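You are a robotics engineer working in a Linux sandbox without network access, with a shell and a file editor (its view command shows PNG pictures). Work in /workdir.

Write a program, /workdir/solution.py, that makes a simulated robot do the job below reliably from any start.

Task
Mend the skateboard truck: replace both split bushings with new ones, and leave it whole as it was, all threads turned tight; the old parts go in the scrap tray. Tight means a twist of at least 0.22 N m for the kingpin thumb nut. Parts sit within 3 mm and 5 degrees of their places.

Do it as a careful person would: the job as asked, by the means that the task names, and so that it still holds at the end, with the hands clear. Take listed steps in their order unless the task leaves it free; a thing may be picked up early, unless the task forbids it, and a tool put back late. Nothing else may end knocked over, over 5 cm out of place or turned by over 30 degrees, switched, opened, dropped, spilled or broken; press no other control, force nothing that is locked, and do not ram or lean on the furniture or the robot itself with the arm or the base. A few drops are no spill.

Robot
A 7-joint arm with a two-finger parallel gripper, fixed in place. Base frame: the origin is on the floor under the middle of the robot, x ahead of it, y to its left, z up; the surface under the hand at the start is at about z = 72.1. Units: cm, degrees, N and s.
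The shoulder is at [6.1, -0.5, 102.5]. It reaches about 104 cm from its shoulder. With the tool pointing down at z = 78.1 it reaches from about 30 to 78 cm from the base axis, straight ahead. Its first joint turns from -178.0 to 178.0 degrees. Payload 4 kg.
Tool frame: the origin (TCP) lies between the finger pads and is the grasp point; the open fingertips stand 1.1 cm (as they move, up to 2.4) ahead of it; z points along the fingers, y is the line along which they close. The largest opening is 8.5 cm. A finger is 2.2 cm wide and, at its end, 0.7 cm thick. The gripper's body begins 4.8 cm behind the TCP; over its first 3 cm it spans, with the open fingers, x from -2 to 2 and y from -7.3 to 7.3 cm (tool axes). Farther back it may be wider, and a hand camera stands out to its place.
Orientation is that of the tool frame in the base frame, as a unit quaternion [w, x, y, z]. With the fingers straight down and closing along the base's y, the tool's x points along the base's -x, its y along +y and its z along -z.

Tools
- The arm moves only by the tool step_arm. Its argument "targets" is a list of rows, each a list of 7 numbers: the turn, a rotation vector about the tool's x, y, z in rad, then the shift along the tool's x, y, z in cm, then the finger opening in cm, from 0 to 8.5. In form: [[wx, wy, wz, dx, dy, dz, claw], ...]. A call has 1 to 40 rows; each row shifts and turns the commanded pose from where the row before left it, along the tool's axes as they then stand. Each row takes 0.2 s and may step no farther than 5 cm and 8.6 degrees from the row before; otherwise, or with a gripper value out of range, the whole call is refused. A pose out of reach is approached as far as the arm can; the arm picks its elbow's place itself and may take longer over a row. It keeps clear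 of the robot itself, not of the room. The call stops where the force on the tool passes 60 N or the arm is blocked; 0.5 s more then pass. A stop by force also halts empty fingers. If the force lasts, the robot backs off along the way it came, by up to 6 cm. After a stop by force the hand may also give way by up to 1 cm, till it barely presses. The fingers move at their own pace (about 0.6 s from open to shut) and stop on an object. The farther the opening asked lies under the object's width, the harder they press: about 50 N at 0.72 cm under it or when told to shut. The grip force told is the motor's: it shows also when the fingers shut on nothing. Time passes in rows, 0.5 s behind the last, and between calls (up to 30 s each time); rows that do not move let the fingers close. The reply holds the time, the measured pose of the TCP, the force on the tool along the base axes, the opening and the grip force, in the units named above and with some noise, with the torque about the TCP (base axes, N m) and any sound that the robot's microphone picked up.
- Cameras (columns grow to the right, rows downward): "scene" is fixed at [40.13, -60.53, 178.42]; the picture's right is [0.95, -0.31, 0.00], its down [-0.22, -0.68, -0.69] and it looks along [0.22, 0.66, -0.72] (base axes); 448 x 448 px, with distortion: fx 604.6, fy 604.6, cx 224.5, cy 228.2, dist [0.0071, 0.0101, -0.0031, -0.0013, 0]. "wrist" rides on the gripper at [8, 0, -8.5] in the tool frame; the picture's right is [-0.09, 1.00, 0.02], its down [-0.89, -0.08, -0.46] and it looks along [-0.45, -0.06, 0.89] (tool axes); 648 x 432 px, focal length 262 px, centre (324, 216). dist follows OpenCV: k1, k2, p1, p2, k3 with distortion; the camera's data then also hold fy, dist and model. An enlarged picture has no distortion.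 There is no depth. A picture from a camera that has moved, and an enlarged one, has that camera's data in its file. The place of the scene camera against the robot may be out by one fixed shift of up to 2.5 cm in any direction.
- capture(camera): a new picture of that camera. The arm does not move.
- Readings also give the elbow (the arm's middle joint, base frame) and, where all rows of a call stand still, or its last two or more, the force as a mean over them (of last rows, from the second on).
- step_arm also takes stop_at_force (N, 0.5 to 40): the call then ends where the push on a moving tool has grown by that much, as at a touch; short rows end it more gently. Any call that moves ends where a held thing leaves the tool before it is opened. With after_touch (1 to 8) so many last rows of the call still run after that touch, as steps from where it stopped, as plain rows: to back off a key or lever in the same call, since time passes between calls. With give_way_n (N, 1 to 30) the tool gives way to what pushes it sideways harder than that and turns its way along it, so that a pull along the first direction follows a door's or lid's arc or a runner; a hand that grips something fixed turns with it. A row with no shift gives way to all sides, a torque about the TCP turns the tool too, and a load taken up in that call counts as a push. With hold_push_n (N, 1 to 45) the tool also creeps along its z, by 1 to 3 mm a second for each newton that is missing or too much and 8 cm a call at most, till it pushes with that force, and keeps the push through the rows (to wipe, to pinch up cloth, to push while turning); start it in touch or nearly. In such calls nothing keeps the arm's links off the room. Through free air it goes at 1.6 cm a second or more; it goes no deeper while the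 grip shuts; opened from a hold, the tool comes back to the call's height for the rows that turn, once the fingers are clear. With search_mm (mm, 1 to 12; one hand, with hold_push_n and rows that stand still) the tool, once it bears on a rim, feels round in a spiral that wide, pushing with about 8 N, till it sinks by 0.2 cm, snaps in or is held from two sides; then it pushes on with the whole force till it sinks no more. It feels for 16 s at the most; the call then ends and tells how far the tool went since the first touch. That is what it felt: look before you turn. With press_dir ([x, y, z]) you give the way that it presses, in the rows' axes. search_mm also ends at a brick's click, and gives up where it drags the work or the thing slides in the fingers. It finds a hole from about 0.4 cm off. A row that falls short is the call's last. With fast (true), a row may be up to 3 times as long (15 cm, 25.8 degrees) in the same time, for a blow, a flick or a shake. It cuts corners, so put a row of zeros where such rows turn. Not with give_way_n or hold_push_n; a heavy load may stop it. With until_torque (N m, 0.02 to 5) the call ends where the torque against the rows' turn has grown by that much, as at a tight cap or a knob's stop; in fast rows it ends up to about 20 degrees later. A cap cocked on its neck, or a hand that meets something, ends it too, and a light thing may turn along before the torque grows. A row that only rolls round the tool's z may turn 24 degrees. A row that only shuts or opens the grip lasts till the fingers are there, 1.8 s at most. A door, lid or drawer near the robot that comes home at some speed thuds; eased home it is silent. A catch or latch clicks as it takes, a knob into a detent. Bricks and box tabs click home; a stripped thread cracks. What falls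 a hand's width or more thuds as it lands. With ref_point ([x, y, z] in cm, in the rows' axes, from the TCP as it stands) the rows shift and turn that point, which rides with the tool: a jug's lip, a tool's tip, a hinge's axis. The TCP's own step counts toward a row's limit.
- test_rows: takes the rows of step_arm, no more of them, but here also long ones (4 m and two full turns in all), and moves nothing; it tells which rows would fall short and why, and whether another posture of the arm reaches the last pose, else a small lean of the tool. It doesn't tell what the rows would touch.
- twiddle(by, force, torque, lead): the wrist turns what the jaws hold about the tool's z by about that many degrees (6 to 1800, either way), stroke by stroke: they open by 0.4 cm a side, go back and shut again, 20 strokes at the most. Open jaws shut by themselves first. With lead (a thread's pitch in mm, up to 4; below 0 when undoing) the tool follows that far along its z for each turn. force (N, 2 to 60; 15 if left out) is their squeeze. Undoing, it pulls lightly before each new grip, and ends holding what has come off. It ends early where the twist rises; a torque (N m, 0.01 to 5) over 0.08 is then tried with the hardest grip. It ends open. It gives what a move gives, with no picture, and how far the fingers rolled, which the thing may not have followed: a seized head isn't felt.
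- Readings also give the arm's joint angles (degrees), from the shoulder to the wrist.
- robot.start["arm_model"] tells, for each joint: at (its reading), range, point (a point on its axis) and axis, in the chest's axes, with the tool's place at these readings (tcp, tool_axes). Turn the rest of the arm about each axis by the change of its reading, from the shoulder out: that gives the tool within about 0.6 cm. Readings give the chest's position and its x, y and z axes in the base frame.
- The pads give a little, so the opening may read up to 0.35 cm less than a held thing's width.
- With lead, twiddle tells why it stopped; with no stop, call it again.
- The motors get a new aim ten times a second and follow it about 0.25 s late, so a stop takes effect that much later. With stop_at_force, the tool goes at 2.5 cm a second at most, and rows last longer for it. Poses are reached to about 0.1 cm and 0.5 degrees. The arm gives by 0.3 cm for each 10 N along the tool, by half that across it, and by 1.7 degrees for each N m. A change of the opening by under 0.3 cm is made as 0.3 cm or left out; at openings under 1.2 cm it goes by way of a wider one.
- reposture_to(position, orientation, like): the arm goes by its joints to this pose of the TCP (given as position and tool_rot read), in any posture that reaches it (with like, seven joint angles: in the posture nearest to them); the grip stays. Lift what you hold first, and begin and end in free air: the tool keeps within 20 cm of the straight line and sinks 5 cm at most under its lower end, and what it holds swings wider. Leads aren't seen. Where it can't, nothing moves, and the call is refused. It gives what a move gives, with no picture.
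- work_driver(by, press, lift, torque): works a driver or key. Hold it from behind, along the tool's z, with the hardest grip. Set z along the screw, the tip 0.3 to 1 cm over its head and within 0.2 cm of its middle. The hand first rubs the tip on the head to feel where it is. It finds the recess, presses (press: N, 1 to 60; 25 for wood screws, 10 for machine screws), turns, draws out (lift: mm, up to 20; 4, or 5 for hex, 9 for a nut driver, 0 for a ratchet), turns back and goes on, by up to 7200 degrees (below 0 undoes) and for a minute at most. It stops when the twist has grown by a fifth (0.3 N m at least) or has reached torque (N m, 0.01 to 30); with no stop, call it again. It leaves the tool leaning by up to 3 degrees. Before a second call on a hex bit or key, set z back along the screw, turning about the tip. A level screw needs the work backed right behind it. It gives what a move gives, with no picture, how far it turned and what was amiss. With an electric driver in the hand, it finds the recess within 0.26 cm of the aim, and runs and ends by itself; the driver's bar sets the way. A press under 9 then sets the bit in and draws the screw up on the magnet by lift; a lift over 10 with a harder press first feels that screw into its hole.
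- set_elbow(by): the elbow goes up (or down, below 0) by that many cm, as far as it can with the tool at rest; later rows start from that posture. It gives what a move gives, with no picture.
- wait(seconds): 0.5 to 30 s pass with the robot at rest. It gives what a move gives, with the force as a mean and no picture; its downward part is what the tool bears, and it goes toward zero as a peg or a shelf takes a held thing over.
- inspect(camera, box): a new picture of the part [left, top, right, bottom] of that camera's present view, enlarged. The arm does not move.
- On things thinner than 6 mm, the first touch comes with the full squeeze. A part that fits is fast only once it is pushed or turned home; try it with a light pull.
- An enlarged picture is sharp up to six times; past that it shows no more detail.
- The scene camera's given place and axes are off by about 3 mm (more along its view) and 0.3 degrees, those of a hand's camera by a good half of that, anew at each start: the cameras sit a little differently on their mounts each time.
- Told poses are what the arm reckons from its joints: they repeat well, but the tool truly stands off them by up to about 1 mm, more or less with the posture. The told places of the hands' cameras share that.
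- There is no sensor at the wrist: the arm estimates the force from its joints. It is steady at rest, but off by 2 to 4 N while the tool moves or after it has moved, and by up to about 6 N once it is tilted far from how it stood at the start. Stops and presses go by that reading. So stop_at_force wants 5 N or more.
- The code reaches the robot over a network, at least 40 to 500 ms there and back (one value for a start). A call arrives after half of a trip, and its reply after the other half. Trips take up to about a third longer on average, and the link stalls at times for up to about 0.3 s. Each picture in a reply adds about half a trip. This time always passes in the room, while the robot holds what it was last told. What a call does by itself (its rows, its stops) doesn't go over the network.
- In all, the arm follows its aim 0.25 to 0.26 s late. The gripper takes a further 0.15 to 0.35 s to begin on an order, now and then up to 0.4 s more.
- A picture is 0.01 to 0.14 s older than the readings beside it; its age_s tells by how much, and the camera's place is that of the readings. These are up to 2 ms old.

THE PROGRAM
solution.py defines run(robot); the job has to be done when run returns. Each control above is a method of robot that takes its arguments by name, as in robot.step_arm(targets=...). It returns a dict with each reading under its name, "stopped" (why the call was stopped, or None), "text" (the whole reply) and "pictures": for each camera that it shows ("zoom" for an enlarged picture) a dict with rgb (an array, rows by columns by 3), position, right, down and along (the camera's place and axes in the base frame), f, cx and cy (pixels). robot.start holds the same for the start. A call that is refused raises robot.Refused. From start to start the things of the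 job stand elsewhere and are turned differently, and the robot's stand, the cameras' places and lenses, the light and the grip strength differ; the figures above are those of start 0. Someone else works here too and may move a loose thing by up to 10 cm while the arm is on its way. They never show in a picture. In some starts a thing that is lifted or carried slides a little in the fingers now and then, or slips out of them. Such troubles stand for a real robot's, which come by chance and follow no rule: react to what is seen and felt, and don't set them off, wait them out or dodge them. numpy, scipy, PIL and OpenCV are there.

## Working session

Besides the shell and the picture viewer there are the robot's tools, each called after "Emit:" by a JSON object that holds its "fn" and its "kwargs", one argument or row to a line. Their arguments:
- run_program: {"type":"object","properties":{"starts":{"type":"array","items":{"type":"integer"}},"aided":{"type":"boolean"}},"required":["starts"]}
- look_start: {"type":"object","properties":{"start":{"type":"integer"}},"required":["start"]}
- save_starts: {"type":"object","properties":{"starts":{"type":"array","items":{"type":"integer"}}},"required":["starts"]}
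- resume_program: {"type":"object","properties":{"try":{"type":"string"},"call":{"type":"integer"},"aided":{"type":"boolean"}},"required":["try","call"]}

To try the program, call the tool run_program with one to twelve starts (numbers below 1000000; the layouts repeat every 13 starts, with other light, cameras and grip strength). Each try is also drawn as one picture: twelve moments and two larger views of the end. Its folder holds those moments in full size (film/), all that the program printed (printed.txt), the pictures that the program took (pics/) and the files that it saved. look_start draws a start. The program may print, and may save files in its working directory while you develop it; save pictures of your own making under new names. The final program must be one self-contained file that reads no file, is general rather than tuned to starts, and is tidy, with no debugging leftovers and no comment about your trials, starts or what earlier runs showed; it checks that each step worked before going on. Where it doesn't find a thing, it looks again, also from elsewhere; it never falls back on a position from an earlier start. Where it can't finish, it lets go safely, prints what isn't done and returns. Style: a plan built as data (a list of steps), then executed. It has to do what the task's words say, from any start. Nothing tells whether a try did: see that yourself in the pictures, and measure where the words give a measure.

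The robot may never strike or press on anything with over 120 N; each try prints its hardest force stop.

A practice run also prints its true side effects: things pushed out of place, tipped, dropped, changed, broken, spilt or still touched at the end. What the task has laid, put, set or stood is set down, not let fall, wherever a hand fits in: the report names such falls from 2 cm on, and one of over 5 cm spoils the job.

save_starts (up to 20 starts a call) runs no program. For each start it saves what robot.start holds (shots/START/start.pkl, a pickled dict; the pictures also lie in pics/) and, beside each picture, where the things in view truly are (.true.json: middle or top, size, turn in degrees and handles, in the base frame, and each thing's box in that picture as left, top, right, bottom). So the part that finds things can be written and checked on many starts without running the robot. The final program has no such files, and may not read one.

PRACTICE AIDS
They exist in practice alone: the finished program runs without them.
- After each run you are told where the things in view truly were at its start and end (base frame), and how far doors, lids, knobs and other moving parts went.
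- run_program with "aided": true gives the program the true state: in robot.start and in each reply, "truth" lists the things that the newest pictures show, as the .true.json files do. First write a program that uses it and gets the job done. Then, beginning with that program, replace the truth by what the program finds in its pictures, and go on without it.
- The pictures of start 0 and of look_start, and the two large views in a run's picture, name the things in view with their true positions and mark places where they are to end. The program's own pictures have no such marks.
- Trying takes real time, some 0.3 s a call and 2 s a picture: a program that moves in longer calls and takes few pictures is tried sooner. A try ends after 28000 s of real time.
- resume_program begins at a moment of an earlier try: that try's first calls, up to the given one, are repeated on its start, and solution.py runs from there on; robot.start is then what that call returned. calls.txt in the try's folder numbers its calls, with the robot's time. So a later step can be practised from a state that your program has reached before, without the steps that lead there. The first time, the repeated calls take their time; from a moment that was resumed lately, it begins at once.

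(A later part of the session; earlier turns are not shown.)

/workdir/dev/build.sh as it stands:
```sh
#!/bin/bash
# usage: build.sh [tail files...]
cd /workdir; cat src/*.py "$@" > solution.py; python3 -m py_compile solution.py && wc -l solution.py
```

```bash
cd /workdir && cat src/f_bench.py
```

```text
# ---------------------------------------------------------------- the bench, and finding things on it

ROUGH_TABLE_HEIGHT = 72.0


class Relief:
    """The heights of the bench on a grid in the truck's frame, each block widened by a margin."""

    CELL, COUNT = 0.2, 700

    def __init__(self, truck, blocks, margin):
        self.truck = truck
        grid = np.full((self.COUNT, self.COUNT), truck.p[2] + TABLE, np.float32)
        for block in sorted(blocks, key=lambda block: block[:, 2].max()):
            cv2.fillConvexPoly(grid, cv2.convexHull(self.cells(block)), float(block[:, 2].max()))
        size = 2 * round(margin / self.CELL) + 1
        self.grid = cv2.dilate(grid, cv2.getStructuringElement(cv2.MORPH_ELLIPSE, (size, size)))

    def cells(self, points):
        cells = np.rint(self.truck.local(points)[..., :2] / self.CELL + self.COUNT / 2)
        return cells.clip(0, self.COUNT - 1).astype(np.int32)

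    def height(self, points):
        x, y = self.cells(points).T
        return self.grid[y, x]

    def clearance(self, points):
        return np.min(points[:, 2] - self.height(points))


class Thing:
    """pose is where it was last seen; seat is its place on the truck, if it has one."""

    def __init__(self, kind, seat=None):
        self.kind, self.seat, self.pose = kind, seat, None


class Bench:
    """Where the things are, how they are found, and how the hand gets about among them."""

    def __init__(self, robot):
        self.arm = Arm(robot)
        self.things = {
            "nut": Thing(NUT, NUT_SEAT), "hanger": Thing(HANGER, HANGER_SEAT),
            "old upper": Thing(OLD_BUSHING, UPPER_SEAT), "old lower": Thing(OLD_BUSHING, LOWER_SEAT),
            "new upper": Thing(NEW_BUSHING, UPPER_SEAT), "new lower": Thing(NEW_BUSHING, LOWER_SEAT),
            "scrap tray": Thing(SCRAP_TRAY), "spares tray": Thing(SPARES_TRAY),
        }
        self.truck, self.table = None, ROUGH_TABLE_HEIGHT
        self.held, self.grip = None, None

    def others(self, thing):
        return [other for other in self.things.values() if other.pose and other not in (thing, self.held)]

    def held_pose(self):
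        return self.arm.tool @ self.grip.inverse()

    def bore(self, thing):
        """The foot of a part's hole, in the truck's frame."""
        return self.truck.local(thing.pose.at(thing.kind.bore))

    def rise(self, thing):
        """How far a part stands above its seat."""
        return self.bore(thing)[2] - thing.seat.at(thing.kind.bore)[2]

    def on_pin(self, thing):
        return bool(thing.seat) and np.hypot(*self.bore(thing)[:2]) < 0.5 and self.bore(thing)[2] < PIN_TOP + 0.2

    def relief(self, margin, without=None):
        tray = self.things["scrap tray"].pose
        x, y, _ = (self.truck.local(tray.at(SCRAP_TRAY.points)) if tray else np.zeros((1, 3))).T
        blocks = [*FIXTURES.values(), *leaflet(LEAFLET_FOOT, y.min()), *leaflet(max(LEAFLET_FOOT, x.max()), 36)]
        blocks = [self.truck.at(block) for block in blocks]
        blocks += [other.pose.at(block) for other in self.others(without) for block in other.kind.blocks]
        return Relief(self.truck, blocks, margin)

    def pass_over(self, target, opening=8.5):
        """Go to a pose, or as close above it as is safe: high with an empty hand, low and slowly with a part."""
        arm = self.arm
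        if self.held:
            points = np.vstack([hand_points(arm.gap), self.grip.local(self.held.kind.points)])
            stride, height = 1.5, 1.6 + 0.05 * self.held.kind.radius
        else:
            arm.opening = opening
            points, stride, height = hand_points(arm.gap, opening), 3, 2
        path = [arm.tool] + arm.line(arm.tool, target, 0.7 * stride)
        if self.truck:
            relief = self.relief(stride)
            heights = np.array([pose.p[2] for pose in path])
            lowest = heights + height - [relief.clearance(pose.at(points)) for pose in path]
            if self.held:
                heights[1:-1] = self.table
            lowest = np.maximum(lowest, heights if self.held else heights.clip(self.table + 10))
            index = np.arange(len(path))
            heights = np.max(lowest - 0.7 * stride * np.abs(index[:, None] - index), 1)
            path = [Pose((*pose.p[:2], z), pose.R) for pose, z in zip(path, heights)]
        arm.move(*path, stride=stride)

    def travel(self, target, opening=8.5):
        self.pass_over(target, opening)
        if self.arm.tool.p[2] > target.p[2] + 0.15:
            ensure(not self.arm.feel(target, 12, stride=0.5), "something was in the hand's way")
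        ensure(np.linalg.norm(self.arm.tool.p - target.p) < 0.7, "the arm fell short")

    def look(self, thing, point, radius):
        """A picture in which to look for a thing, with what is known to hide it."""
        picture = self.arm.look(point, radius)
        if self.truck:
            picture.behind(KINGPIN, self.truck)
        if self.held not in (None, thing):
            picture.behind(self.held.kind.solids, self.held_pose())
        return picture

    def glimpse(self, thing, guesses=None):
        """Look for a thing close to where it is thought to be. Tells whether it is there."""
        kind, radius, slack = thing.kind, 1.5, NEAR if thing.seat else FLAT
        picture = self.look(thing, thing.pose.p, kind.radius + 1.5)
        if not guesses and kind is not HANGER and self.on_pin(thing):
            rises = np.arange(0, PIN_TOP + 0.1 - thing.seat.at(kind.bore)[2], 0.15)
            guesses = [guess + rise * UP for guess in kind.turned(self.truck @ thing.seat) for rise in rises]
            radius, slack = 0.14, ON_PIN
        score, pose = match(kind, guesses or kind.turned(thing.pose), [picture], radius, slack)
        if score > kind.sure:
            thing.pose = pose
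        return score > kind.sure

    def sightings(self, thing, point):
        """Look down round a point, patch by patch. Yields the poses in which closer views show the thing."""
        kind, arm = thing.kind, self.arm
        vantage, cell = arm.vantage(point, 28 + kind.radius), 10 if kind.radius > 5 else 5
        nine = cell * corners((0, -1, 1), (0, -1, 1), (0,)) @ turn(UP, arm.inward(point)).T
        if not vantage:
            return
        for patch in point + 3 * nine[:1 if kind.radius > 5 else 9]:
            if np.linalg.norm(arm.tool.p - vantage.p) > 1 or turn_between(arm.tool, vantage) > 3:
                self.pass_over(vantage)
            picture = self.look(thing, patch, 1.7 * (cell + kind.radius))
            for guess in self.likely_places(thing, picture, patch + nine, 0.6 * cell):
                score, pose = self.look_closer(thing, guess, picture)
                if score > kind.sure and self.may_lie(thing, pose):
                    yield pose

    def likely_places(self, thing, picture, spots, radius):
        """The few poses that look most like the thing: round spots of the table, or on the board in front of them."""
        kind = thing.kind
        for other in self.others(thing):
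            if other.kind is kind:
                picture.bleach(other.pose.at(kind.points))
        if kind is TRUCK:
            spots = spots + (kind.bottom(Pose()) - TABLE) * UP
        elif isinstance(kind, Part):
            pixels = picture.pixels(spots)
            for height, middle, half in ((DECK, (0, -5), (10, 22)), (2.5, (0, 3), (9, 2))):
                above = picture.on_level(pixels, self.truck.p[2] + height)
                inside = np.abs(self.truck.local(above)[:, :2] - middle) < np.add(half, radius)
                spots = np.vstack([spots, above[inside.all(1)]])
        hits = best_first(slide(kind, guess, picture, radius) for spot in spots for guess in kind.lying(spot))
        hits = [hit for hit in hits if hit[0] > 0.3 and picture.shows(hit[1].at(kind.points)).mean() > 0.7]
        places = []
        while hits and len(places) < 4:
            ray = hits[0][1].p - picture.eye
            alike = [hit for hit in hits if angle_between(hit[1].p - picture.eye, ray) < 4]
            hits = [hit for hit in hits if hit not in alike]
            places += best_first(refine(kind, pose, [picture], slack_of(kind)) for _, pose in alike[:4])[:1]
        return [pose for score, pose in best_first(places) if score > kind.sure - 0.12 and self.may_lie(thing, pose)]

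    def look_closer(self, thing, guess, first):
        """See a guess from a first picture from two more sides. Gives the two best views' score, and the pose."""
        kind, pictures = thing.kind, []
        views = [self.arm.vantage(guess.p, 20 + kind.radius, aside) for aside in (-6, 6)]
        if not all(views):
            return 0.0, guess
        for view in sorted(views, key=lambda view: np.linalg.norm(view.p - first.tool.p)):
            self.pass_over(view)
            pictures.append(self.look(thing, guess.p, kind.radius + 2.5))
        if isinstance(kind, Tray):
            _, pose = match(kind, kind.turned(guess), pictures, 1.5, FLAT)
        else:
            guesses = [guess + depth * unit(guess.p - first.eye) for depth in np.arange(-3, 3.1, 0.5)]
            _, guess, clearest = best_first((*slide(kind, pose, picture, 0.3), picture)
                                            for pose in guesses for picture in pictures)[0]
            pictures.sort(key=lambda picture: picture is not clearest)
            guesses = [guess] + [Pose(guess.p, pose.R) for pose in kind.lying(guess.p)]
            _, pose = match(kind, guesses, [*pictures, first], 0.5, FREE)
        return np.mean(sorted(refine(kind, pose, [picture], SLIGHT)[0] for picture in (*pictures, first))[1:]), pose

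    def may_lie(self, thing, pose):
        """Whether a thing can be there: not in the other truck or the leaflet's drawings, nor where its twin is."""
        if not self.truck:
            return True
        x, y, z = self.truck.local(pose.p)
        twins = [other.pose for other in self.others(thing) if other.kind is thing.kind]
        return (TABLE - 2 < z < (DECK if x > 16 else DECK + 2 if y < -25 else 10)
                and all(np.linalg.norm(twin.p - pose.p) > 1.2 for twin in twins))

    def search(self, thing, views=None):
        """Look for a thing where it was last, then from place after place round there. Tells whether it was seen."""
        beyond_the_nose = self.truck @ Pose((8 if thing.kind is SCRAP_TRAY else -9, 24, 0))
        last = (thing.pose or self.things["spares tray"].pose or beyond_the_nose).p
        if thing.pose and thing.seat and np.hypot(*self.bore(thing)[:2]) < 3:
            thing.pose = self.truck @ thing.seat
            self.travel(self.hover(thing, thing.pose @ thing.kind.grip), thing.kind.opened())
            if self.glimpse(thing):
                return True
        points = [level(last) + self.table * UP, *self.truck.at(corners((-26, -8, 10), range(-44, 57, 20), (TABLE,)))]
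        for point in sorted(points, key=lambda point: np.linalg.norm(point - last))[:views]:
            for pose in self.sightings(thing, point):
                thing.pose = pose
                return True
        return False

    def find(self, thing):
        if not self.search(thing):
            raise Lost("it is nowhere to be seen")

    def still_there(self, thing):
        self.pass_over(self.arm.vantage(thing.pose.p, 24) or self.arm.tool)
        return self.glimpse(thing)

    def check_on(self, thing):
        if not self.still_there(thing):
            self.find(thing)

    def hover(self, thing, grasp):
        """The pose from which the open fingers go straight down to a grasp."""
        top = self.truck.p[2] + PIN_TOP if self.on_pin(thing) else -np.inf
        top = max(top, thing.pose.p[2] + 1.2)
        return grasp + (top + 3.2 - grasp.p[2]) * grasp.z / grasp.z[2]

    def find_truck(self, _):
        """Find the truck whose bushings are brown. The scene camera tells roughly where the board ends."""
        arm = self.arm
        scene = Picture(arm.robot.capture(camera="scene")["pictures"]["scene"], arm.tool, arm.gap)
        blue = cv2.erode(np.uint8(scene.mask(BLUE)), None)
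        deck = scene.on_level(np.argwhere(blue)[:, ::-1], self.table + DECK - TABLE)
        deck = deck[np.abs(np.hypot(deck[:, 0], deck[:, 1]) - 68) < 27]
        bearing = np.percentile(heading_of(deck.T), 98) - 9 if len(deck) > 100 else 0.0
        arm.raise_elbow(48 * way(bearing) + (self.table + 38) * UP)
        for offset in (0, -20, 20, -40, 40, 10, -10):
            for pose in self.sightings(Thing(TRUCK), 68 * way(bearing + offset) + self.table * UP):
                truck = Pose(pose.p, turn(UP, heading_of(pose.R[:, 0])))
                point = truck.at(UPPER_SEAT.p)
                side = np.sign(way(arm.inward(point) - 90) @ truck.R[:, 1])
                self.pass_over(arm.vantage(point, 24, 12 * side) or arm.tool)
                picture = arm.look(point, 4).behind(TRUCK.solids, truck)
                if picture.painted(OLD_BUSHING, truck @ UPPER_SEAT) > picture.painted(NEW_BUSHING, truck @ UPPER_SEAT):
                    self.place_truck(truck)
                    return
        raise Setback("no truck with split bushings is to be seen")

    def place_truck(self, truck):
        self.truck, self.table = truck, truck.p[2] + TABLE
        for thing in self.things.values():
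            if thing.seat and thing.kind is not NEW_BUSHING:
                thing.pose = truck @ thing.seat

    def measure_truck(self, nut):
        """See the nut from three sides and touch its top. That tells where it is and how far the camera is out."""
        arm, yaw = self.arm, heading_of(self.truck.R[:, 0])
        axes, places = [], []
        for heading in (yaw + 270, yaw + 180, yaw + 90):
            self.travel(Pose(nut.pose.p + 5.7 * UP, pointing_down(heading)), NUT.opened())
            score, pose = match(NUT, NUT.turned(nut.pose), [self.look(nut, nut.pose.p, 3)], 1, LEVEL)
            ensure(score > NUT.sure, "the nut is not where the truck seemed to be")
            axes.append(np.c_[-arm.tool.R, EX, EY])
            places.append(pose.p)
        arm.set_opening(0.5)
        ensure(arm.feel(Pose(places[-1] + 2.3 * UP, arm.tool.R), 7), "the nut's top was not felt")
        height = arm.tool.p[2] - fingertip(arm.gap) - NUT.points[:, 2].max()
        *shift, x, y = np.linalg.lstsq(np.vstack(axes), np.hstack(places - height * UP), rcond=None)[0]
        ensure(np.linalg.norm(arm.camera_shift + shift) < 1, "sight and touch of the nut disagree")
        arm.camera_shift += shift
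        self.travel(Pose((x, y, height + 6.5), pointing_down(yaw + 90)), NUT.opened())
        picture = arm.look().behind(NUT.solids, Pose((x, y, height)))
        score, pose = match(HANGER, [self.truck @ HANGER_SEAT], [picture], 1, LEVEL)
        truck = pose @ HANGER_SEAT.inverse()
        ensure(score > HANGER.sure and np.hypot(*(truck.p[:2] - (x, y))) < 0.3, "the hanger does not match the nut")
        top = min(truck.p[2], height - NUT_SEAT.p[2])
        self.place_truck(Pose((x, y, top), turn(UP, heading_of(truck.R[:, 0]))))
```

```bash
cd /workdir && cat src/g_job.py src/h_plan.py
```

```text
# ---------------------------------------------------------------- handling the parts

PITCH_MM, TIGHT_NM = 1.5, 0.45


def cheapest_first(options):
    return [option[1:] for option in sorted(options, key=lambda option: option[0]) if option[0] < np.inf]


class Job(Bench):
    tight = False

    def best_grasp(self, thing):
        """The tool's pose for taking a part: as it is fitted if that can be, else so that it can be set upright."""
        kind = thing.kind
        if kind is not HANGER and self.on_pin(thing):
            rise = max(self.rise(thing), 0.65 if kind is NUT else 0)
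            return self.truck @ thing.seat @ kind.grip + rise * UP
        options, margins = [], (0.2, 0.6, 1.2)
        for grip in kind.grips:
            grasp, width = thing.pose @ grip, kind.width(grip)
            lean = angle_between(grasp.z, -UP)
            if lean < 50:
                by_faces = width != kind.width()
                cost = self.arm.strain(grasp) + lean / 30 + 2 * by_faces
                if kind is not OLD_BUSHING:
                    cost += 4 * (not kind.suits_fitting(grip)) + angle_between(kind.regarded(grip).z, kind.grip.z) / 10
                    cost += turn_between(kind.regarded(grip), kind.grip) / 90
                if np.linalg.norm(grasp.p - self.arm.tool.p) < 8:
                    cost += turn_between(grasp, self.arm.tool) / 40
                backs = (0.2, 0.5, 0.8, 1.1) if by_faces else (0, 0.1, 0.2, 0.35, 0.5)
                options += [(cost + 4 * back + 0.6 / margin, grasp + -back * grasp.z, width, margin)
                            for back in backs for margin in margins]
        reliefs = {margin: self.relief(margin, without=thing) for margin in margins}
        hands = {width: hand_points(width, width + PLAY) for width in kind.widths}
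        for grasp, width, margin in cheapest_first(options):
            if reliefs[margin].clearance(grasp.at(hands[width])) > 0.1:
                if self.arm.strain(self.hover(thing, grasp)) < np.inf:
                    return grasp
        raise Setback("the hand cannot get at it")

    def straddle(self, thing):
        """Bring the open fingers round a part, after a last look at it."""
        arm = self.arm
        for _ in range(5):
            grasp = self.best_grasp(thing)
            opening = thing.kind.opened(thing.pose.inverse() @ grasp)
            self.travel(self.hover(thing, grasp), opening)
            if not self.glimpse(thing):
                self.take_stock(thing)
                continue
            grasp = self.best_grasp(thing)
            if np.linalg.norm(self.hover(thing, grasp).p - arm.tool.p) < 1 and turn_between(grasp, arm.tool) < 20:
                arm.move(self.hover(thing, grasp))
                if arm.feel(grasp, 10):
                    ensure(np.linalg.norm(arm.tool.p - grasp.p) < 0.3, "the fingers met something")
                    arm.move(arm.tool + 0.3 * UP)
                return
        raise Setback("it does not lie still")

    def twiddle(self, nut, by, **options):
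        """Turn the nut between the fingers. Gives the reply; unless it came off, the hand is back in place."""
        reply = self.arm.call("twiddle", by=by, lead=float(np.sign(by)) * PITCH_MM, **options)
        if self.arm.squeeze < 5:
            self.arm.opening = NUT.opened()
            self.arm.move(self.best_grasp(nut))
            ensure(self.glimpse(nut), "the nut is no longer on the kingpin")
            self.arm.move(self.best_grasp(nut))
        return reply

    def unscrew(self, nut):
        for _ in range(6):
            nut_in_hand = self.arm.tool.inverse() @ nut.pose
            self.twiddle(nut, -720, force=40)
            if self.arm.squeeze >= 5:
                nut.pose = self.arm.tool @ nut_in_hand
                return
        raise Setback("the nut does not come off")

    def take(self, thing):
        """Grip a part and lift it clear of the kingpin, or of what it lies on."""
        arm, kind = self.arm, thing.kind
        if self.held is thing:
            return
        self.straddle(thing)
        if kind is NUT and self.on_pin(thing):
            self.unscrew(thing)
        arm.set_opening(0)
        self.grip = kind.regarded(thing.pose.inverse() @ arm.tool)
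        ensure(abs(arm.gap / kind.width(self.grip) - 1) < 0.25 and arm.squeeze > 5, "the fingers missed it")
        self.held = thing
        lift = PIN_TOP + 0.6 - self.bore(thing)[2] if self.on_pin(thing) else 1.0
        ensure(not arm.feel(arm.tool + lift * UP, 40, stride=0.3), "it is stuck")
        self.see_grip()

    def see_grip(self):
        """See how the part sits in the fingers now."""
        kind, pose, tool = self.held.kind, self.held_pose(), self.arm.tool
        ensure(self.is_holding(), "it slipped out of the fingers")
        picture = self.look(self.held, pose.p, kind.radius + 1)
        spins = [pose @ Pose(R=turn(UP, yaw)) for yaw in (range(0, 72, 18) if kind is NUT else [0])]
        score, seen = match(kind, spins, [picture], 0.3, NEAR)
        if score < kind.sure + 0.15 or np.linalg.norm(seen.p - pose.p) > 0.15:
            slips = [tool @ Pose(depth * UP, turn(EY, angle)) @ tool.inverse()
                     for depth in (0, 0.4, 0.8) for angle in range(-42, 43, 7)]
            score, seen = best_first([(score, seen), match(kind, [slip @ spin for slip in slips for spin in spins],
                                                           [picture], 1.2, FREE)])[0]
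        if score > kind.sure:
            self.grip = kind.regarded(seen.inverse() @ tool)
        self.held.pose = self.held_pose()
        return score > kind.sure

    def is_holding(self):
        return bool(self.held) and self.arm.squeeze > 5 and self.arm.gap > 0.6

    def let_go(self):
        thing, arm = self.held, self.arm
        thing.pose, self.held = self.held_pose(), None
        arm.set_opening(thing.kind.opened(self.grip))
        arm.move(self.hover(thing, arm.tool), stride=0.8)

    def best_release(self, spots, headings, margin):
        """The tool's pose for setting the held part down on one of the spots, as near the first as can be."""
        kind, in_hand = self.held.kind, self.grip.inverse()
        hand = self.grip.at(hand_points(kind.width(self.grip), kind.opened(self.grip)))
        options = []
        for heading, lean in itertools.product(headings, range(-45, 46, 3)):
            pose = Pose(R=pointing_down(heading, lean) @ in_hand.R)
            tilt = 0 if kind is OLD_BUSHING else angle_between(pose.R @ kind.rests[0][0][2], UP)
            fall = max(kind.bottom(pose) - pose.at(hand)[:, 2].min(), 0)
            pose += (fall - kind.bottom(pose)) * UP
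            cost = abs(lean) / 20 + tilt / 5 + 4 * fall
            options += [(cost + np.linalg.norm(spot - spots[0]) / 5, pose + spot) for spot in spots]
        wide, narrow = self.relief(margin), self.relief(0.6)
        for pose, in cheapest_first(options):
            if wide.clearance(pose.at(kind.points)) > -0.2 and self.arm.strain(pose @ self.grip) < np.inf:
                if narrow.clearance(pose.at(hand)) > -0.2:
                    return pose @ self.grip
        raise Setback("there is no free place for it in reach")

    def set_down(self, release, floor):
        """Lower the held part till it stands, let go and see where it lies."""
        thing = self.held
        touched = self.arm.feel(release + -1.6 * UP, 7)
        ensure(touched and self.arm.tool.p[2] < release.p[2] + 0.9, "it did not come to stand where it should")
        self.let_go()
        if not self.glimpse(thing, thing.kind.lying(level(thing.pose.p) + floor * UP)):
            self.find(thing)

    def lay_aside(self, thing):
        """Lay a part on the free strip of table between the board and the robot."""
        self.take(thing)
        first = (-19, -3, TABLE) if thing.kind is HANGER else (-20, -23, TABLE)
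        spots = self.truck.at([first, *corners(range(-25, -14, 2), range(-30, 14, 2), (TABLE,))])
        headings = heading_of(self.truck.R[:, 0]) + np.array([180] if thing.kind is HANGER else [180, 90, 270])
        self.travel(self.best_release(spots, headings, 2.5) + 2 * UP)
        self.see_grip()
        release = self.best_release(spots, headings, 2.5)
        self.travel(release + 1.2 * UP)
        self.set_down(release, self.table)

    def scrap(self, thing):
        """Set a part down in the scrap tray, after a last look at the tray."""
        self.take(thing)
        tray = self.things["scrap tray"]
        for _ in range(3):
            planned, floor = tray.pose, self.table + TRAY_FLOOR
            inward = self.arm.inward(tray.pose.p)
            spots = [tray.pose.p - 2 * way(inward), *tray.pose.at(0.5 * corners(range(-8, 9), range(-5, 6), (0,)))]
            release = self.best_release(level(np.array(spots)) + floor * UP, inward + np.array([0, -30, 30]), 0.8)
            self.travel(release + 5 * UP)
            if not self.glimpse(tray):
                self.find(tray)
            elif np.linalg.norm(tray.pose.p - planned.p) < 0.6:
                self.set_down(release, floor)
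                return
            for other in self.others(thing):
                if other.kind is OLD_BUSHING and not self.on_pin(other):
                    self.find(other)
        raise Setback("the scrap tray does not lie still")

    def fit(self, thing):
        """Put a part over the kingpin. One that is held the wrong way is first laid down and taken anew."""
        arm, kind = self.arm, thing.kind
        self.take(thing)
        start = THREAD_START if kind is NUT else 0
        seats = [self.truck @ thing.seat @ Pose(start * UP, turn(UP, yaw)) for yaw in ((0,) if kind is HANGER else (0, 180))]
        lift = (PIN_TOP + 0.5 - start - thing.seat.at(kind.bore)[2]) * UP
        for _ in range(3):
            options = cheapest_first((arm.strain(seat @ self.grip + lift) + i, seat) for i, seat in enumerate(seats))
            if not options or not kind.suits_fitting(self.grip):
                break
            seat, = options[0]
            self.travel(seat @ self.grip + (lift + 1.2 * UP))
            if not self.see_grip():
                break
            if angle_between(self.held_pose().z, UP) > 3:
                continue
            arm.move(seat @ self.grip + lift)
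            if self.lower_onto(seat):
                self.let_go()
                ensure(self.glimpse(thing), "it is not to be seen on its seat")
                return
            arm.move(arm.tool + (seat.p + lift - self.held_pose().p)[2] * UP, stride=0.4)
        self.lay_aside(thing)

    def lower_onto(self, seat):
        """Lower the held part down the kingpin, feeling for the hole if need be. Tells whether it got to the seat."""
        arm = self.arm
        for push in (8, 20, 38):
            arm.feel(arm.tool + ((seat.p - self.held_pose().p)[2] - 0.04 * push - 0.2) * UP, push)
            if self.held_pose().p[2] < seat.p[2] + 0.2:
                return True
            if self.held_pose().at(self.held.kind.bore)[2] > self.truck.p[2] + PIN_TOP - 0.3:
                if push > 8:
                    break
                arm.step(np.zeros((10, 6)), hold_push_n=8, search_mm=3)
        return False

    def tighten(self, nut):
        """Screw the nut down till it takes the full twist twice running."""
        arm = self.arm
        if not self.is_seated(nut):
            self.fit(nut)
            return
        self.straddle(nut)
        for _ in range(8):
            if self.rise(nut) > THREAD_START - 0.12:
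                arm.set_opening(0)
                arm.step(np.zeros((8, 6)), hold_push_n=8)
            reply = self.twiddle(nut, 720, force=25, torque=TIGHT_NM)
            if "torque asked" in (reply["stopped"] or "") and abs(reply["fingers rolled"]) < 15:
                if self.rise(nut) < 0.15:
                    self.tight = True
                    break
                self.fit(nut)
                raise Setback("the nut bound above its seat")
        arm.move(self.hover(nut, arm.tool))

    def take_stock(self, thing):
        """Find a thing again, unless it is in the hand, and see whether those round it have moved."""
        places = [thing.pose.p]
        if thing is not self.held:
            self.find(thing)
            places.append(thing.pose.p)
        for other in self.others(thing):
            gap = np.linalg.norm(level(other.pose.p - places), axis=1).min() - thing.kind.radius - other.kind.radius
            if gap < (10 if self.held else 3) and not self.on_pin(other) and not self.still_there(other):
                self.search(other, views=2)

    def free_hand(self):
        """After a setback: keep a part that hangs free in the fingers; else open them and draw back."""
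        arm = self.arm
        if self.held:
            self.held.pose = self.held_pose()
            if self.is_holding() and not self.on_pin(self.held):
                arm.feel(arm.tool + UP, 20)
                self.see_grip()
                return
            self.held = None
        if arm.squeeze > 5 and arm.gap > 0.5:
            arm.set_opening(min(arm.gap + PLAY, 8.5))
        if arm.tool.p[2] < self.table + 17:
            arm.feel(arm.tool + -3 * arm.tool.z, 20, stride=0.5)

    def withdraw(self, _):
        self.pass_over(self.arm.vantage(self.truck.at((-10, 0, 0)), 32) or self.arm.tool + 8 * UP)

    def is_aside(self, thing):
        points = thing.pose.at(thing.kind.points)
        return not self.held and self.relief(1.5, without=thing).height(points).max() < self.table + 0.1

    def is_off(self, thing):
        return not self.held and self.truck.local(thing.pose.p)[2] < 1.5

    def is_scrapped(self, thing):
        return not self.held and np.all(np.abs(self.things["scrap tray"].pose.local(thing.pose.p)) < (6.4, 4.9, 3))

    def is_seated(self, thing):
        if self.held or not self.on_pin(thing):
            return False
        amiss = self.truck.local(thing.pose.p) - thing.seat.p
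        if thing.kind is NUT:
            return amiss[2] < THREAD_START + 0.25
        return np.linalg.norm(amiss) < 0.3 and (thing.kind is not HANGER or angle_between(thing.pose.z, UP) < 4)


# ---------------------------------------------------------------- the plan

ATTEMPTS = 12

# Each step: what it is, the thing, the action and its goal. A step without a goal raises a Setback if it fails.
PLAN = [
    ("find the truck with the split bushings", None, Job.find_truck, None),
    ("measure the truck", "nut", Job.measure_truck, None),
    ("find the scrap tray", "scrap tray", Job.find, None),
    ("find the spares tray", "spares tray", Job.find, None),
    ("find a new bushing", "new lower", Job.find, None),
    ("find a second new bushing", "new upper", Job.find, None),
    ("undo the thumb nut and lay it aside", "nut", Job.lay_aside, Job.is_aside),
    ("take the upper split bushing off to the scrap tray", "old upper", Job.scrap, Job.is_off),
    ("lift off the hanger and lay it aside", "hanger", Job.lay_aside, Job.is_aside),
    ("scrap the upper split bushing if it fell short", "old upper", Job.scrap, Job.is_scrapped),
    ("scrap the lower split bushing", "old lower", Job.scrap, Job.is_scrapped),
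    ("fit the new lower bushing", "new lower", Job.fit, Job.is_seated),
    ("fit the hanger", "hanger", Job.fit, Job.is_seated),
    ("fit the new upper bushing", "new upper", Job.fit, Job.is_seated),
    ("set the thumb nut on the thread", "nut", Job.fit, Job.is_seated),
    ("turn the thumb nut tight", "nut", Job.tighten, lambda job, nut: job.tight),
    ("check on the scrap tray", "scrap tray", Job.check_on, None),
    ("check on the upper split bushing", "old upper", Job.check_on, None),
    ("check on the lower split bushing", "old lower", Job.check_on, None),
    ("see that the upper split bushing lies in the tray", "old upper", Job.scrap, Job.is_scrapped),
    ("see that the lower split bushing lies in the tray", "old lower", Job.scrap, Job.is_scrapped),
    ("take the hand away", None, Job.withdraw, None),
]


def carry_out(job, text, name, action, goal):
    """Repeat a step till its goal is met, taking stock after each setback. Tells whether it was met."""
    thing, upset = job.things.get(name), False
    for _ in range(ATTEMPTS if goal else 2):
        try:
            if upset:
                job.free_hand()
                if goal:
                    job.take_stock(thing)
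            if not (goal and goal(job, thing)):
                action(job, thing)
            if not goal or goal(job, thing):
                return True
            upset = False
        except (Setback, job.arm.robot.Refused) as trouble:
            print(f"Setback ({text}): {trouble}")
            if isinstance(trouble, Lost):
                break
            upset = True
    return False


def give_up(job):
    """Set down what is held and get the hand clear, as far as that can be done."""
    for action in (job.free_hand, lambda: job.held and job.lay_aside(job.held), lambda: job.truck and job.withdraw(None)):
        try:
            action()
        except (Setback, job.arm.robot.Refused) as trouble:
            print(f"Setback (stopping): {trouble}")


def run(robot):
    job = Job(robot)
    for index, step in enumerate(PLAN):
        if not carry_out(job, *step):
            give_up(job)
            print("Not done: " + "; ".join(text for text, *_ in PLAN[index:]))
            return
    print("Done: both bushings are replaced, the nut is tight and the old ones lie in the scrap tray.")
```

```bash
cd /workdir && cat dev/crop.py dev/lib.py 2>/dev/null | head -150; cat dev/t_log.py dev/t_job.py dev/t_drop.py; cat dev/ed.py; ls dev; ls runs | tail -15
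```

```text
exec(open('/workdir/dev/lib.py').read())
def truck_of(run): return Pose(*[s for s in states(run) if s[2]['truck']][-1][2]['truck'])
def crops(run, local, n0, k=4, half=3.5, size=220, n1=10000):
    P=truck_of(run).at(local); out=[]
    for f in sorted(glob.glob('/workdir/runs/%s/m[0-9]*.pkl'%run)):
        if not n0<=int(f[-7:-4])<=n1: continue
        p=loadm(f)
        if not p.shows(P[None])[0]: continue
        uv=p.pixels(P); h=half*p.scale(P)
        M=np.array([[size/2/h,0,size/2-uv[0]*size/2/h],[0,size/2/h,size/2-uv[1]*size/2/h]])
        im=cv2.warpAffine(np.ascontiguousarray(p.raw),M,(size,size),flags=cv2.INTER_CUBIC); cv2.putText(im,'%s %s %.0f'%(run[9:],f[-7:-4],p.scale(P)),(3,14),0,.45,(255,255,0),1); out.append(im)
        if len(out)==k: break
    return out+[np.zeros((size,size,3),np.uint8)]*(k-len(out))
import glob, pickle, json, time, sys
for _f in sorted(glob.glob('/workdir/src/*.py')): exec(compile(open(_f).read(), _f, 'exec'))
np.set_printoptions(precision=3, suppress=True, linewidth=200)
def load(f, shift=(0,0,0)):
    d=pickle.load(open(f,'rb')); q=d['q']
    p=Picture(d['pic'], Pose(d['p'], Rotation.from_quat([q[1],q[2],q[3],q[0]]).as_matrix()), d['gap'], np.array(d.get('shift',shift))); p.truth=d.get('truth'); p.raw=d['pic']['rgb']; p.meta=d; return p
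def draw(pic, items, cover=(), sc=1):
    im=cv2.resize(np.ascontiguousarray(getattr(pic,'raw',pic.rgb)).astype(np.uint8),None,fx=sc,fy=sc,interpolation=cv2.INTER_CUBIC)
    for shape,pose in items:
        P,T,_=pic.edges(shape,pose) or (np.zeros((0,3)),)*3
        for u,v in (pic.pixels(P)+.5)*sc-.5: cv2.circle(im,(int(round(u)),int(round(v))),1,(255,0,255),-1)
    return im
def save(tiles,cols,f='/tmp/a.png',sc=1):
    tiles=[cv2.resize(t,None,fx=sc,fy=sc,interpolation=cv2.INTER_AREA) for t in tiles]
    h=max(t.shape[0] for t in tiles); w=max(t.shape[1] for t in tiles)
    tiles=[np.pad(t,((0,h-t.shape[0]),(0,w-t.shape[1]),(0,0))) for t in tiles]
    tiles=tiles+[tiles[0]*0]*(-len(tiles)%cols)
    cv2.imwrite(f,np.vstack([np.hstack(tiles[k:k+cols]) for k in range(0,len(tiles),cols)])[...,::-1])
def show(pose): return '%s yaw %.1f tilt %s'%(pose.p, heading_of(pose.R[:,0]), np.degrees(pose.z[:2]).round(1))
def fit_dims(make, dims, obs, free, widths=(.1,.08,.06,.05,.04,.03,.03,.02,.02), cover=()):
    """obs: list of [pose, pictures, slack]; Gauss-Newton on the dims and the poses together"""
    for w in widths:
        S=make(**dims); Ss=[make(**dict(dims,**{k:dims[k]+.01})) for k in free]
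        n=len(free)+6*len(obs); A=np.eye(n)*1.0; b=np.zeros(n)
        for oi,(pose,pics,slack) in enumerate(obs):
            k0=len(free)+6*oi; A[k0:k0+6,k0:k0+6]+=np.diag(1/np.r_[slack[:3],np.radians(slack[3:])]**2)
            for pic in pics:
                P,T=S.edges(pose,pic,cover)
                if len(P)<20: continue
                ac,off,wt=pic.nearest_edges(P,T,w); q=pic.camera.local(P)
                sl=(np.c_[ac,-np.sum(ac*q[:,:2],1)/q[:,2]]*(pic.f/q[:,2:]))@pic.camera.R.T
                J=np.zeros((len(P),n)); J[:,k0:k0+6]=np.c_[sl,np.cross(P-pose.p,sl)]
                from scipy.spatial import cKDTree
                for k,S2 in enumerate(Ss):
                    P2=pose.at(np.vstack([s.edges(pose.local(pic.eye))[0] for s in S2.solids])); d,i=cKDTree(P2).query(P)
                    J[:,k]=np.where(d<.03,np.sum((P2[i]-P)*sl,1)/.01,0)
                W=wt/(1+2*w*pic.scale(pose.p))**2; A+=J.T@(W[:,None]*J); b+=J.T@(W*off)
        x=np.linalg.solve(A,b)
        for k,name in enumerate(free): dims[name]=round(float(dims[name]+x[k]),3)
        for oi,o in enumerate(obs):
            s=x[len(free)+6*oi:][:6]; o[0]=Pose(o[0].p+s[:3],Rotation.from_rotvec(s[3:]).as_matrix()@o[0].R)
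    return dims
import os
def loadm(f, shift=None):
    """a picture of a run, by its m###.pkl"""
    d=pickle.load(open(f,'rb')); q=d['q']; n=int(os.path.basename(f)[1:-4])+d.get('offset',0)
    ms=sorted(glob.glob(os.path.dirname(f)+'/m[0-9]*.pkl')); g=sorted(glob.glob(os.path.dirname(f)+'/pics/*.png'))[ms.index(f)-len(ms):]
    if d['pic'].get('rgb') is None: d['pic']['rgb']=cv2.imdecode(d['png'],1) if 'png' in d else cv2.imread(g[0])[...,::-1].copy()
    p=Picture(d['pic'], Pose(d['p'], Rotation.from_quat([q[1],q[2],q[3],q[0]]).as_matrix()), d['gap'], np.array(d['shift'] if shift is None else shift)); p.truth=d.get('truth'); p.raw=d['pic']['rgb']; p.meta=d; return p
def tagged(run, tag, shift=None):
    return [loadm(f,shift) for f in sorted(glob.glob(run+'/m*.pkl')) if pickle.load(open(f,'rb')).get('tag')==tag]
SETS=sorted(glob.glob('/workdir/runs/015_*')+['/workdir/runs/014_start1'],key=lambda s:int(s.split('start')[1]))
def true_truck(run):
    T=pickle.load(open(run+'/truth.pkl','rb')); nut=[t for t in T if 'thumb' in t['name']][0]['centre']; h=[t for t in T if 'hanger' in t['name']][0]
    return Pose([nut[0],nut[1],h['foot_top_z'][0]+.8],turn(UP,h['yaw']+90)),T
def fits(run):
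    out=[]; f=open('/workdir/runs/%s/fits.pkl'%run,'rb')
    try:
        while True:
            w,k,ns,s,p,R=pickle.load(f); out.append((w,k,ns,s,Pose(p,R)))
    except EOFError: return out
def states(run):
    out=[]; f=open('/workdir/runs/%s/states.pkl'%run,'rb')
    try:
        while True: out.append(pickle.load(f))
    except EOFError: return out
def pic(run,n): return loadm('/workdir/runs/%s/m%03d.pkl'%(run,n))
def drawW(p,kind,pose,sc=1):
    im=cv2.resize(np.ascontiguousarray(p.raw),None,fx=sc,fy=sc,interpolation=cv2.INTER_CUBIC)
    P,T,_=p.edges(kind,pose) or (np.zeros((0,3)),)*3
    if len(P):
        _,_,w=p.nearest_edges(P,T,.025)
        for (u,v),x in zip((p.pixels(P)+.5)*sc-.5,w): cv2.circle(im,(int(round(u)),int(round(v))),1,(int(255*(1-x)),int(255*x),0),-1)
    return im


# ---- development only
import pickle
np.set_printoptions(precision=2, suppress=True, linewidth=200)
_look, _call = Arm.look, Arm.call
_n = [0]
TRUTH = [None]
class _Spy:
    def __init__(s, robot): s.r = robot; s.n = 0; s.start = robot.start; s.Refused = robot.Refused
    def __getattr__(s, name):
        def f(**kw):
            s.n += 1
            s.last = getattr(s.r, name)(**kw)
            if s.last.get('truth'): TRUTH[0] = s.last['truth']
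            return s.last
        return f
def look(self, point=None, radius=None, tag=''):
    pic = _look(self, point, radius)
    r = self.robot.last; d = dict(r['pictures']['wrist' if point is None else 'zoom'])
    png = cv2.imencode('.png', np.ascontiguousarray(d['rgb']))[1]; d['rgb'] = None
    x, y, z, w = Rotation.from_matrix(self.tool.R).as_quat()
    pic.n = self.robot.n
    pickle.dump(dict(pic=d, png=png, p=self.tool.p, q=[w, x, y, z], gap=self.gap, shift=self.camera_shift.copy(), truth=r.get('truth'), point=point, tag=tag), open('m%03d.pkl' % self.robot.n, 'wb'))
    return pic
def call(self, name, **kw):
    r = _call(self, name, **kw)
    skip = ('time','position','tool_rot','ft_force','wrist_torque','finger_gap','finger_force','joint angles','elbow','chest position','chest axes','truth','pictures','mean force','stopped')
    extra = [l[:150] for l in r['text'].split('\n') if l.split(':')[0] not in skip and not l.startswith(('joints allow','stopped'))]
    print('   .%d %s%s t%.0f' % (self.robot.n, name if name != 'step_arm' else 'r%d' % len(kw['targets']), {k: v for k, v in kw.items() if k != 'targets'} or '', r['time']), self.tool.p, 'J7 %.0f' % self.roll, np.degrees(self.tool.z[:2]).round(1), 'F', r['ft_force'], 'gap', self.gap, self.squeeze, (r['stopped'] or '')[:110], extra or '')
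    return r
Arm.look, Arm.call = look, call
def truth(name): return [t for t in TRUTH[0] or [] if name in t['name']]
def show(pose): return '%s yaw %.1f z %s' % (pose.p, heading_of(pose.R[:, 0]), np.degrees(pose.z).round(1))
import builtins, time, traceback
_log = open('log.txt', 'w')
_out = builtins.print
def print(*a):
    t = ' '.join(str(x) for x in a)
    _log.write(t + '\n'); _log.flush()
    if t.startswith(('Done', 'Not done', '! CRASH')): _out(t[:80].split(';')[0])
NAMES = {id(v): k for k, v in list(globals().items()) if isinstance(v, Kind)}
TNAME = dict(NUT='thumb', HANGER='hanger', OLD_BUSHING='split', NEW_BUSHING='barrel', SCRAP_TRAY='scrap tray', SPARES_TRAY='spares', TRUCK='thumb')
_match, _carry = match, carry_out
JOB = [None]
def match(kind, guesses, pictures, radius, slack):
    s, p = _match(kind, guesses, pictures, radius, slack)
    who = traceback.extract_stack()[-2].name
    T = [t for t in truth(TNAME[NAMES[id(kind)]]) if 'centre' in t]
    t = min(T, key=lambda t: np.linalg.norm(t['centre'] - p.p)) if T else None
    job = JOB[0]
    rel = ('hand ' + show(kind.regarded(p.inverse() @ job.arm.tool))) if who == 'see_grip' else ('truck ' + show(job.truck.inverse() @ p)) if job and job.truck else ''
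    print('  M', who, NAMES[id(kind)], [q.n for q in pictures], '%.2f' % s, show(p), '|', rel, '| err %s y%s t%s' % (p.p - t['centre'], t['yaw'], t['tilt']) if t else '')
    pickle.dump((who, NAMES[id(kind)], [q.n for q in pictures], s, p.p, p.R), open('fits.pkl', 'ab'))
    return s, p
def state(job):
    P = lambda p: p and (p.p, p.R)
    return dict(truck=P(job.truck), shift=job.arm.camera_shift, things={k: P(t.pose) for k, t in job.things.items()}, mount=P(job.arm.mount))
def restore(job, s):
    job.place_truck(Pose(*s['truck'])); job.arm.camera_shift = np.array(s['shift'])
    for k, p in s['things'].items(): job.things[k].pose = p and Pose(*p)
def carry_out(job, text, *a):
    JOB[0] = job
    print('STEP', text, 'call', job.arm.robot.n)
    pickle.dump((text, job.arm.robot.n, state(job)), open('states.pkl', 'ab'))
    ok = _carry(job, text, *a)
    if 'measure' in text: print('TRUCK', show(job.truck), job.arm.camera_shift)
    return ok
_run = run
def run(robot):
    try: _run(_Spy(robot))
    except Exception as e: print(traceback.format_exc()); print('! CRASH', repr(e))
_find = Bench.find
def find(self, thing):
    if self.arm.robot.n > 900: raise SystemExit('too many calls')
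    return _find(self, thing)
Bench.find = find
_likely = Bench.likely_places
_refine = refine
def refine(kind, pose, pictures, slack):
    r = _refine(kind, pose, pictures, slack); _seen.append(round(float(r[0]), 2)); return r
_seen = []
def likely_places(self, thing, picture, spots, radius):
    _seen.clear(); t = time.time()
    r = _likely(self, thing, picture, spots, radius)
    print('  L', NAMES[id(thing.kind)], picture.n, sorted(set(_seen))[::-1][:5], [self.truck.local(p.p).round(1) if self.truck else p.p for p in r], '%.1fs' % (time.time() - t))
    return r
Bench.likely_places = likely_places
_closer = Bench.look_closer
def look_closer(self, thing, guess, first):
    r = _closer(self, thing, guess, first); print('  C %.2f' % r[0], _seen[-3:]); return r
Bench.look_closer = look_closer
# ---- forced drops, development only
_pass = Bench.pass_over
_drops = {}
_step_now = [None]
_carry2 = carry_out
def carry_out(job, text, *a):
    if not _drops:
        rng = np.random.default_rng(int(abs(np.sum(job.arm.robot.start['pictures']['scene']['position'])) * 100) + SALT)
        for i in rng.choice(DROP_STEPS, N_DROPS, replace=False): _drops[PLAN[i][0]] = rng.uniform(0, 1) ** 1.3
        _drops[None] = 0
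    _step_now[0] = text
    return _carry2(job, text, *a)
def pass_over(self, target, opening=8.5):
    if self.held and _step_now[0] in _drops:
        share = _drops.pop(_step_now[0]); arm = self.arm; real = arm.step
        def step(rows, **o):
            arm.step = real
            k = min(max(int(share * len(rows)), 1), len(rows) - 3, 36)
            T = [[*map(float, r), float(arm.opening)] for r in rows[:k]] + [[*map(float, r), float(self.held.kind.opened() + 0.4)] for r in rows[k:k + 3]]
            arm.call('step_arm', targets=T)
            print('! DROP', _step_now[0], '%.2f' % share, self.truck.local(self.held_pose().p))
            arm.set_opening(arm.opening)
            raise Setback('forced')
        arm.step = step
    return _pass(self, target, opening)
Bench.pass_over = pass_over
SALT, N_DROPS, DROP_STEPS = 0, 6, [6, 7, 8, 10, 11, 12, 13, 14]
import glob
def sub(a, b, n=1):
    fs=[f for f in sorted(glob.glob('/workdir/src/*.py')) if a in open(f).read()]
    assert fs, a
    if n: assert sum(open(f).read().count(a) for f in fs)==n, (a, fs)
    for f in fs:
        s=open(f).read(); open(f,'w').write(s.replace(a,b))
def swap(start, end, new):
    """replace from start up to (not including) end"""
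    fs=[f for f in sorted(glob.glob('/workdir/src/*.py')) if start in open(f).read()]; assert len(fs)==1,(start,fs)
    s=open(fs[0]).read(); i=s.index(start); j=s.index(end,i+1) if end else len(s)
    open(fs[0],'w').write(s[:i]+new+s[j:])
base.py
build.sh
crop.py
ed.py
ends.py
fit_h.py
fit_n.py
hg.sh
lg.sh
lib.py
mont.py
ortho.py
sb.sh
t_collect.py
t_drop.py
t_job.py
t_log.py
t_noise.py
t_probe.py
t_x.py
v.py
vis.py
where.py
024_start20
024_start22
024_start23
024_start4
024_start8
025_start15
025_start16
025_start18
025_start19
025_start20
025_start22
025_start23
025_start25
025_start4
025_start8
```

```bash
cd /workdir && dev/build.sh dev/t_log.py dev/t_job.py && tail -3 solution.py && df -h /workdir | tail -1 && nproc
```

```text
1361 solution.py
def look_closer(self, thing, guess, first):
    r = _closer(self, thing, guess, first); print('  C %.2f' % r[0], _seen[-3:]); return r
Bench.look_closer = look_closer
/dev/vda        252G  7.1G   75G   9% /
2
```

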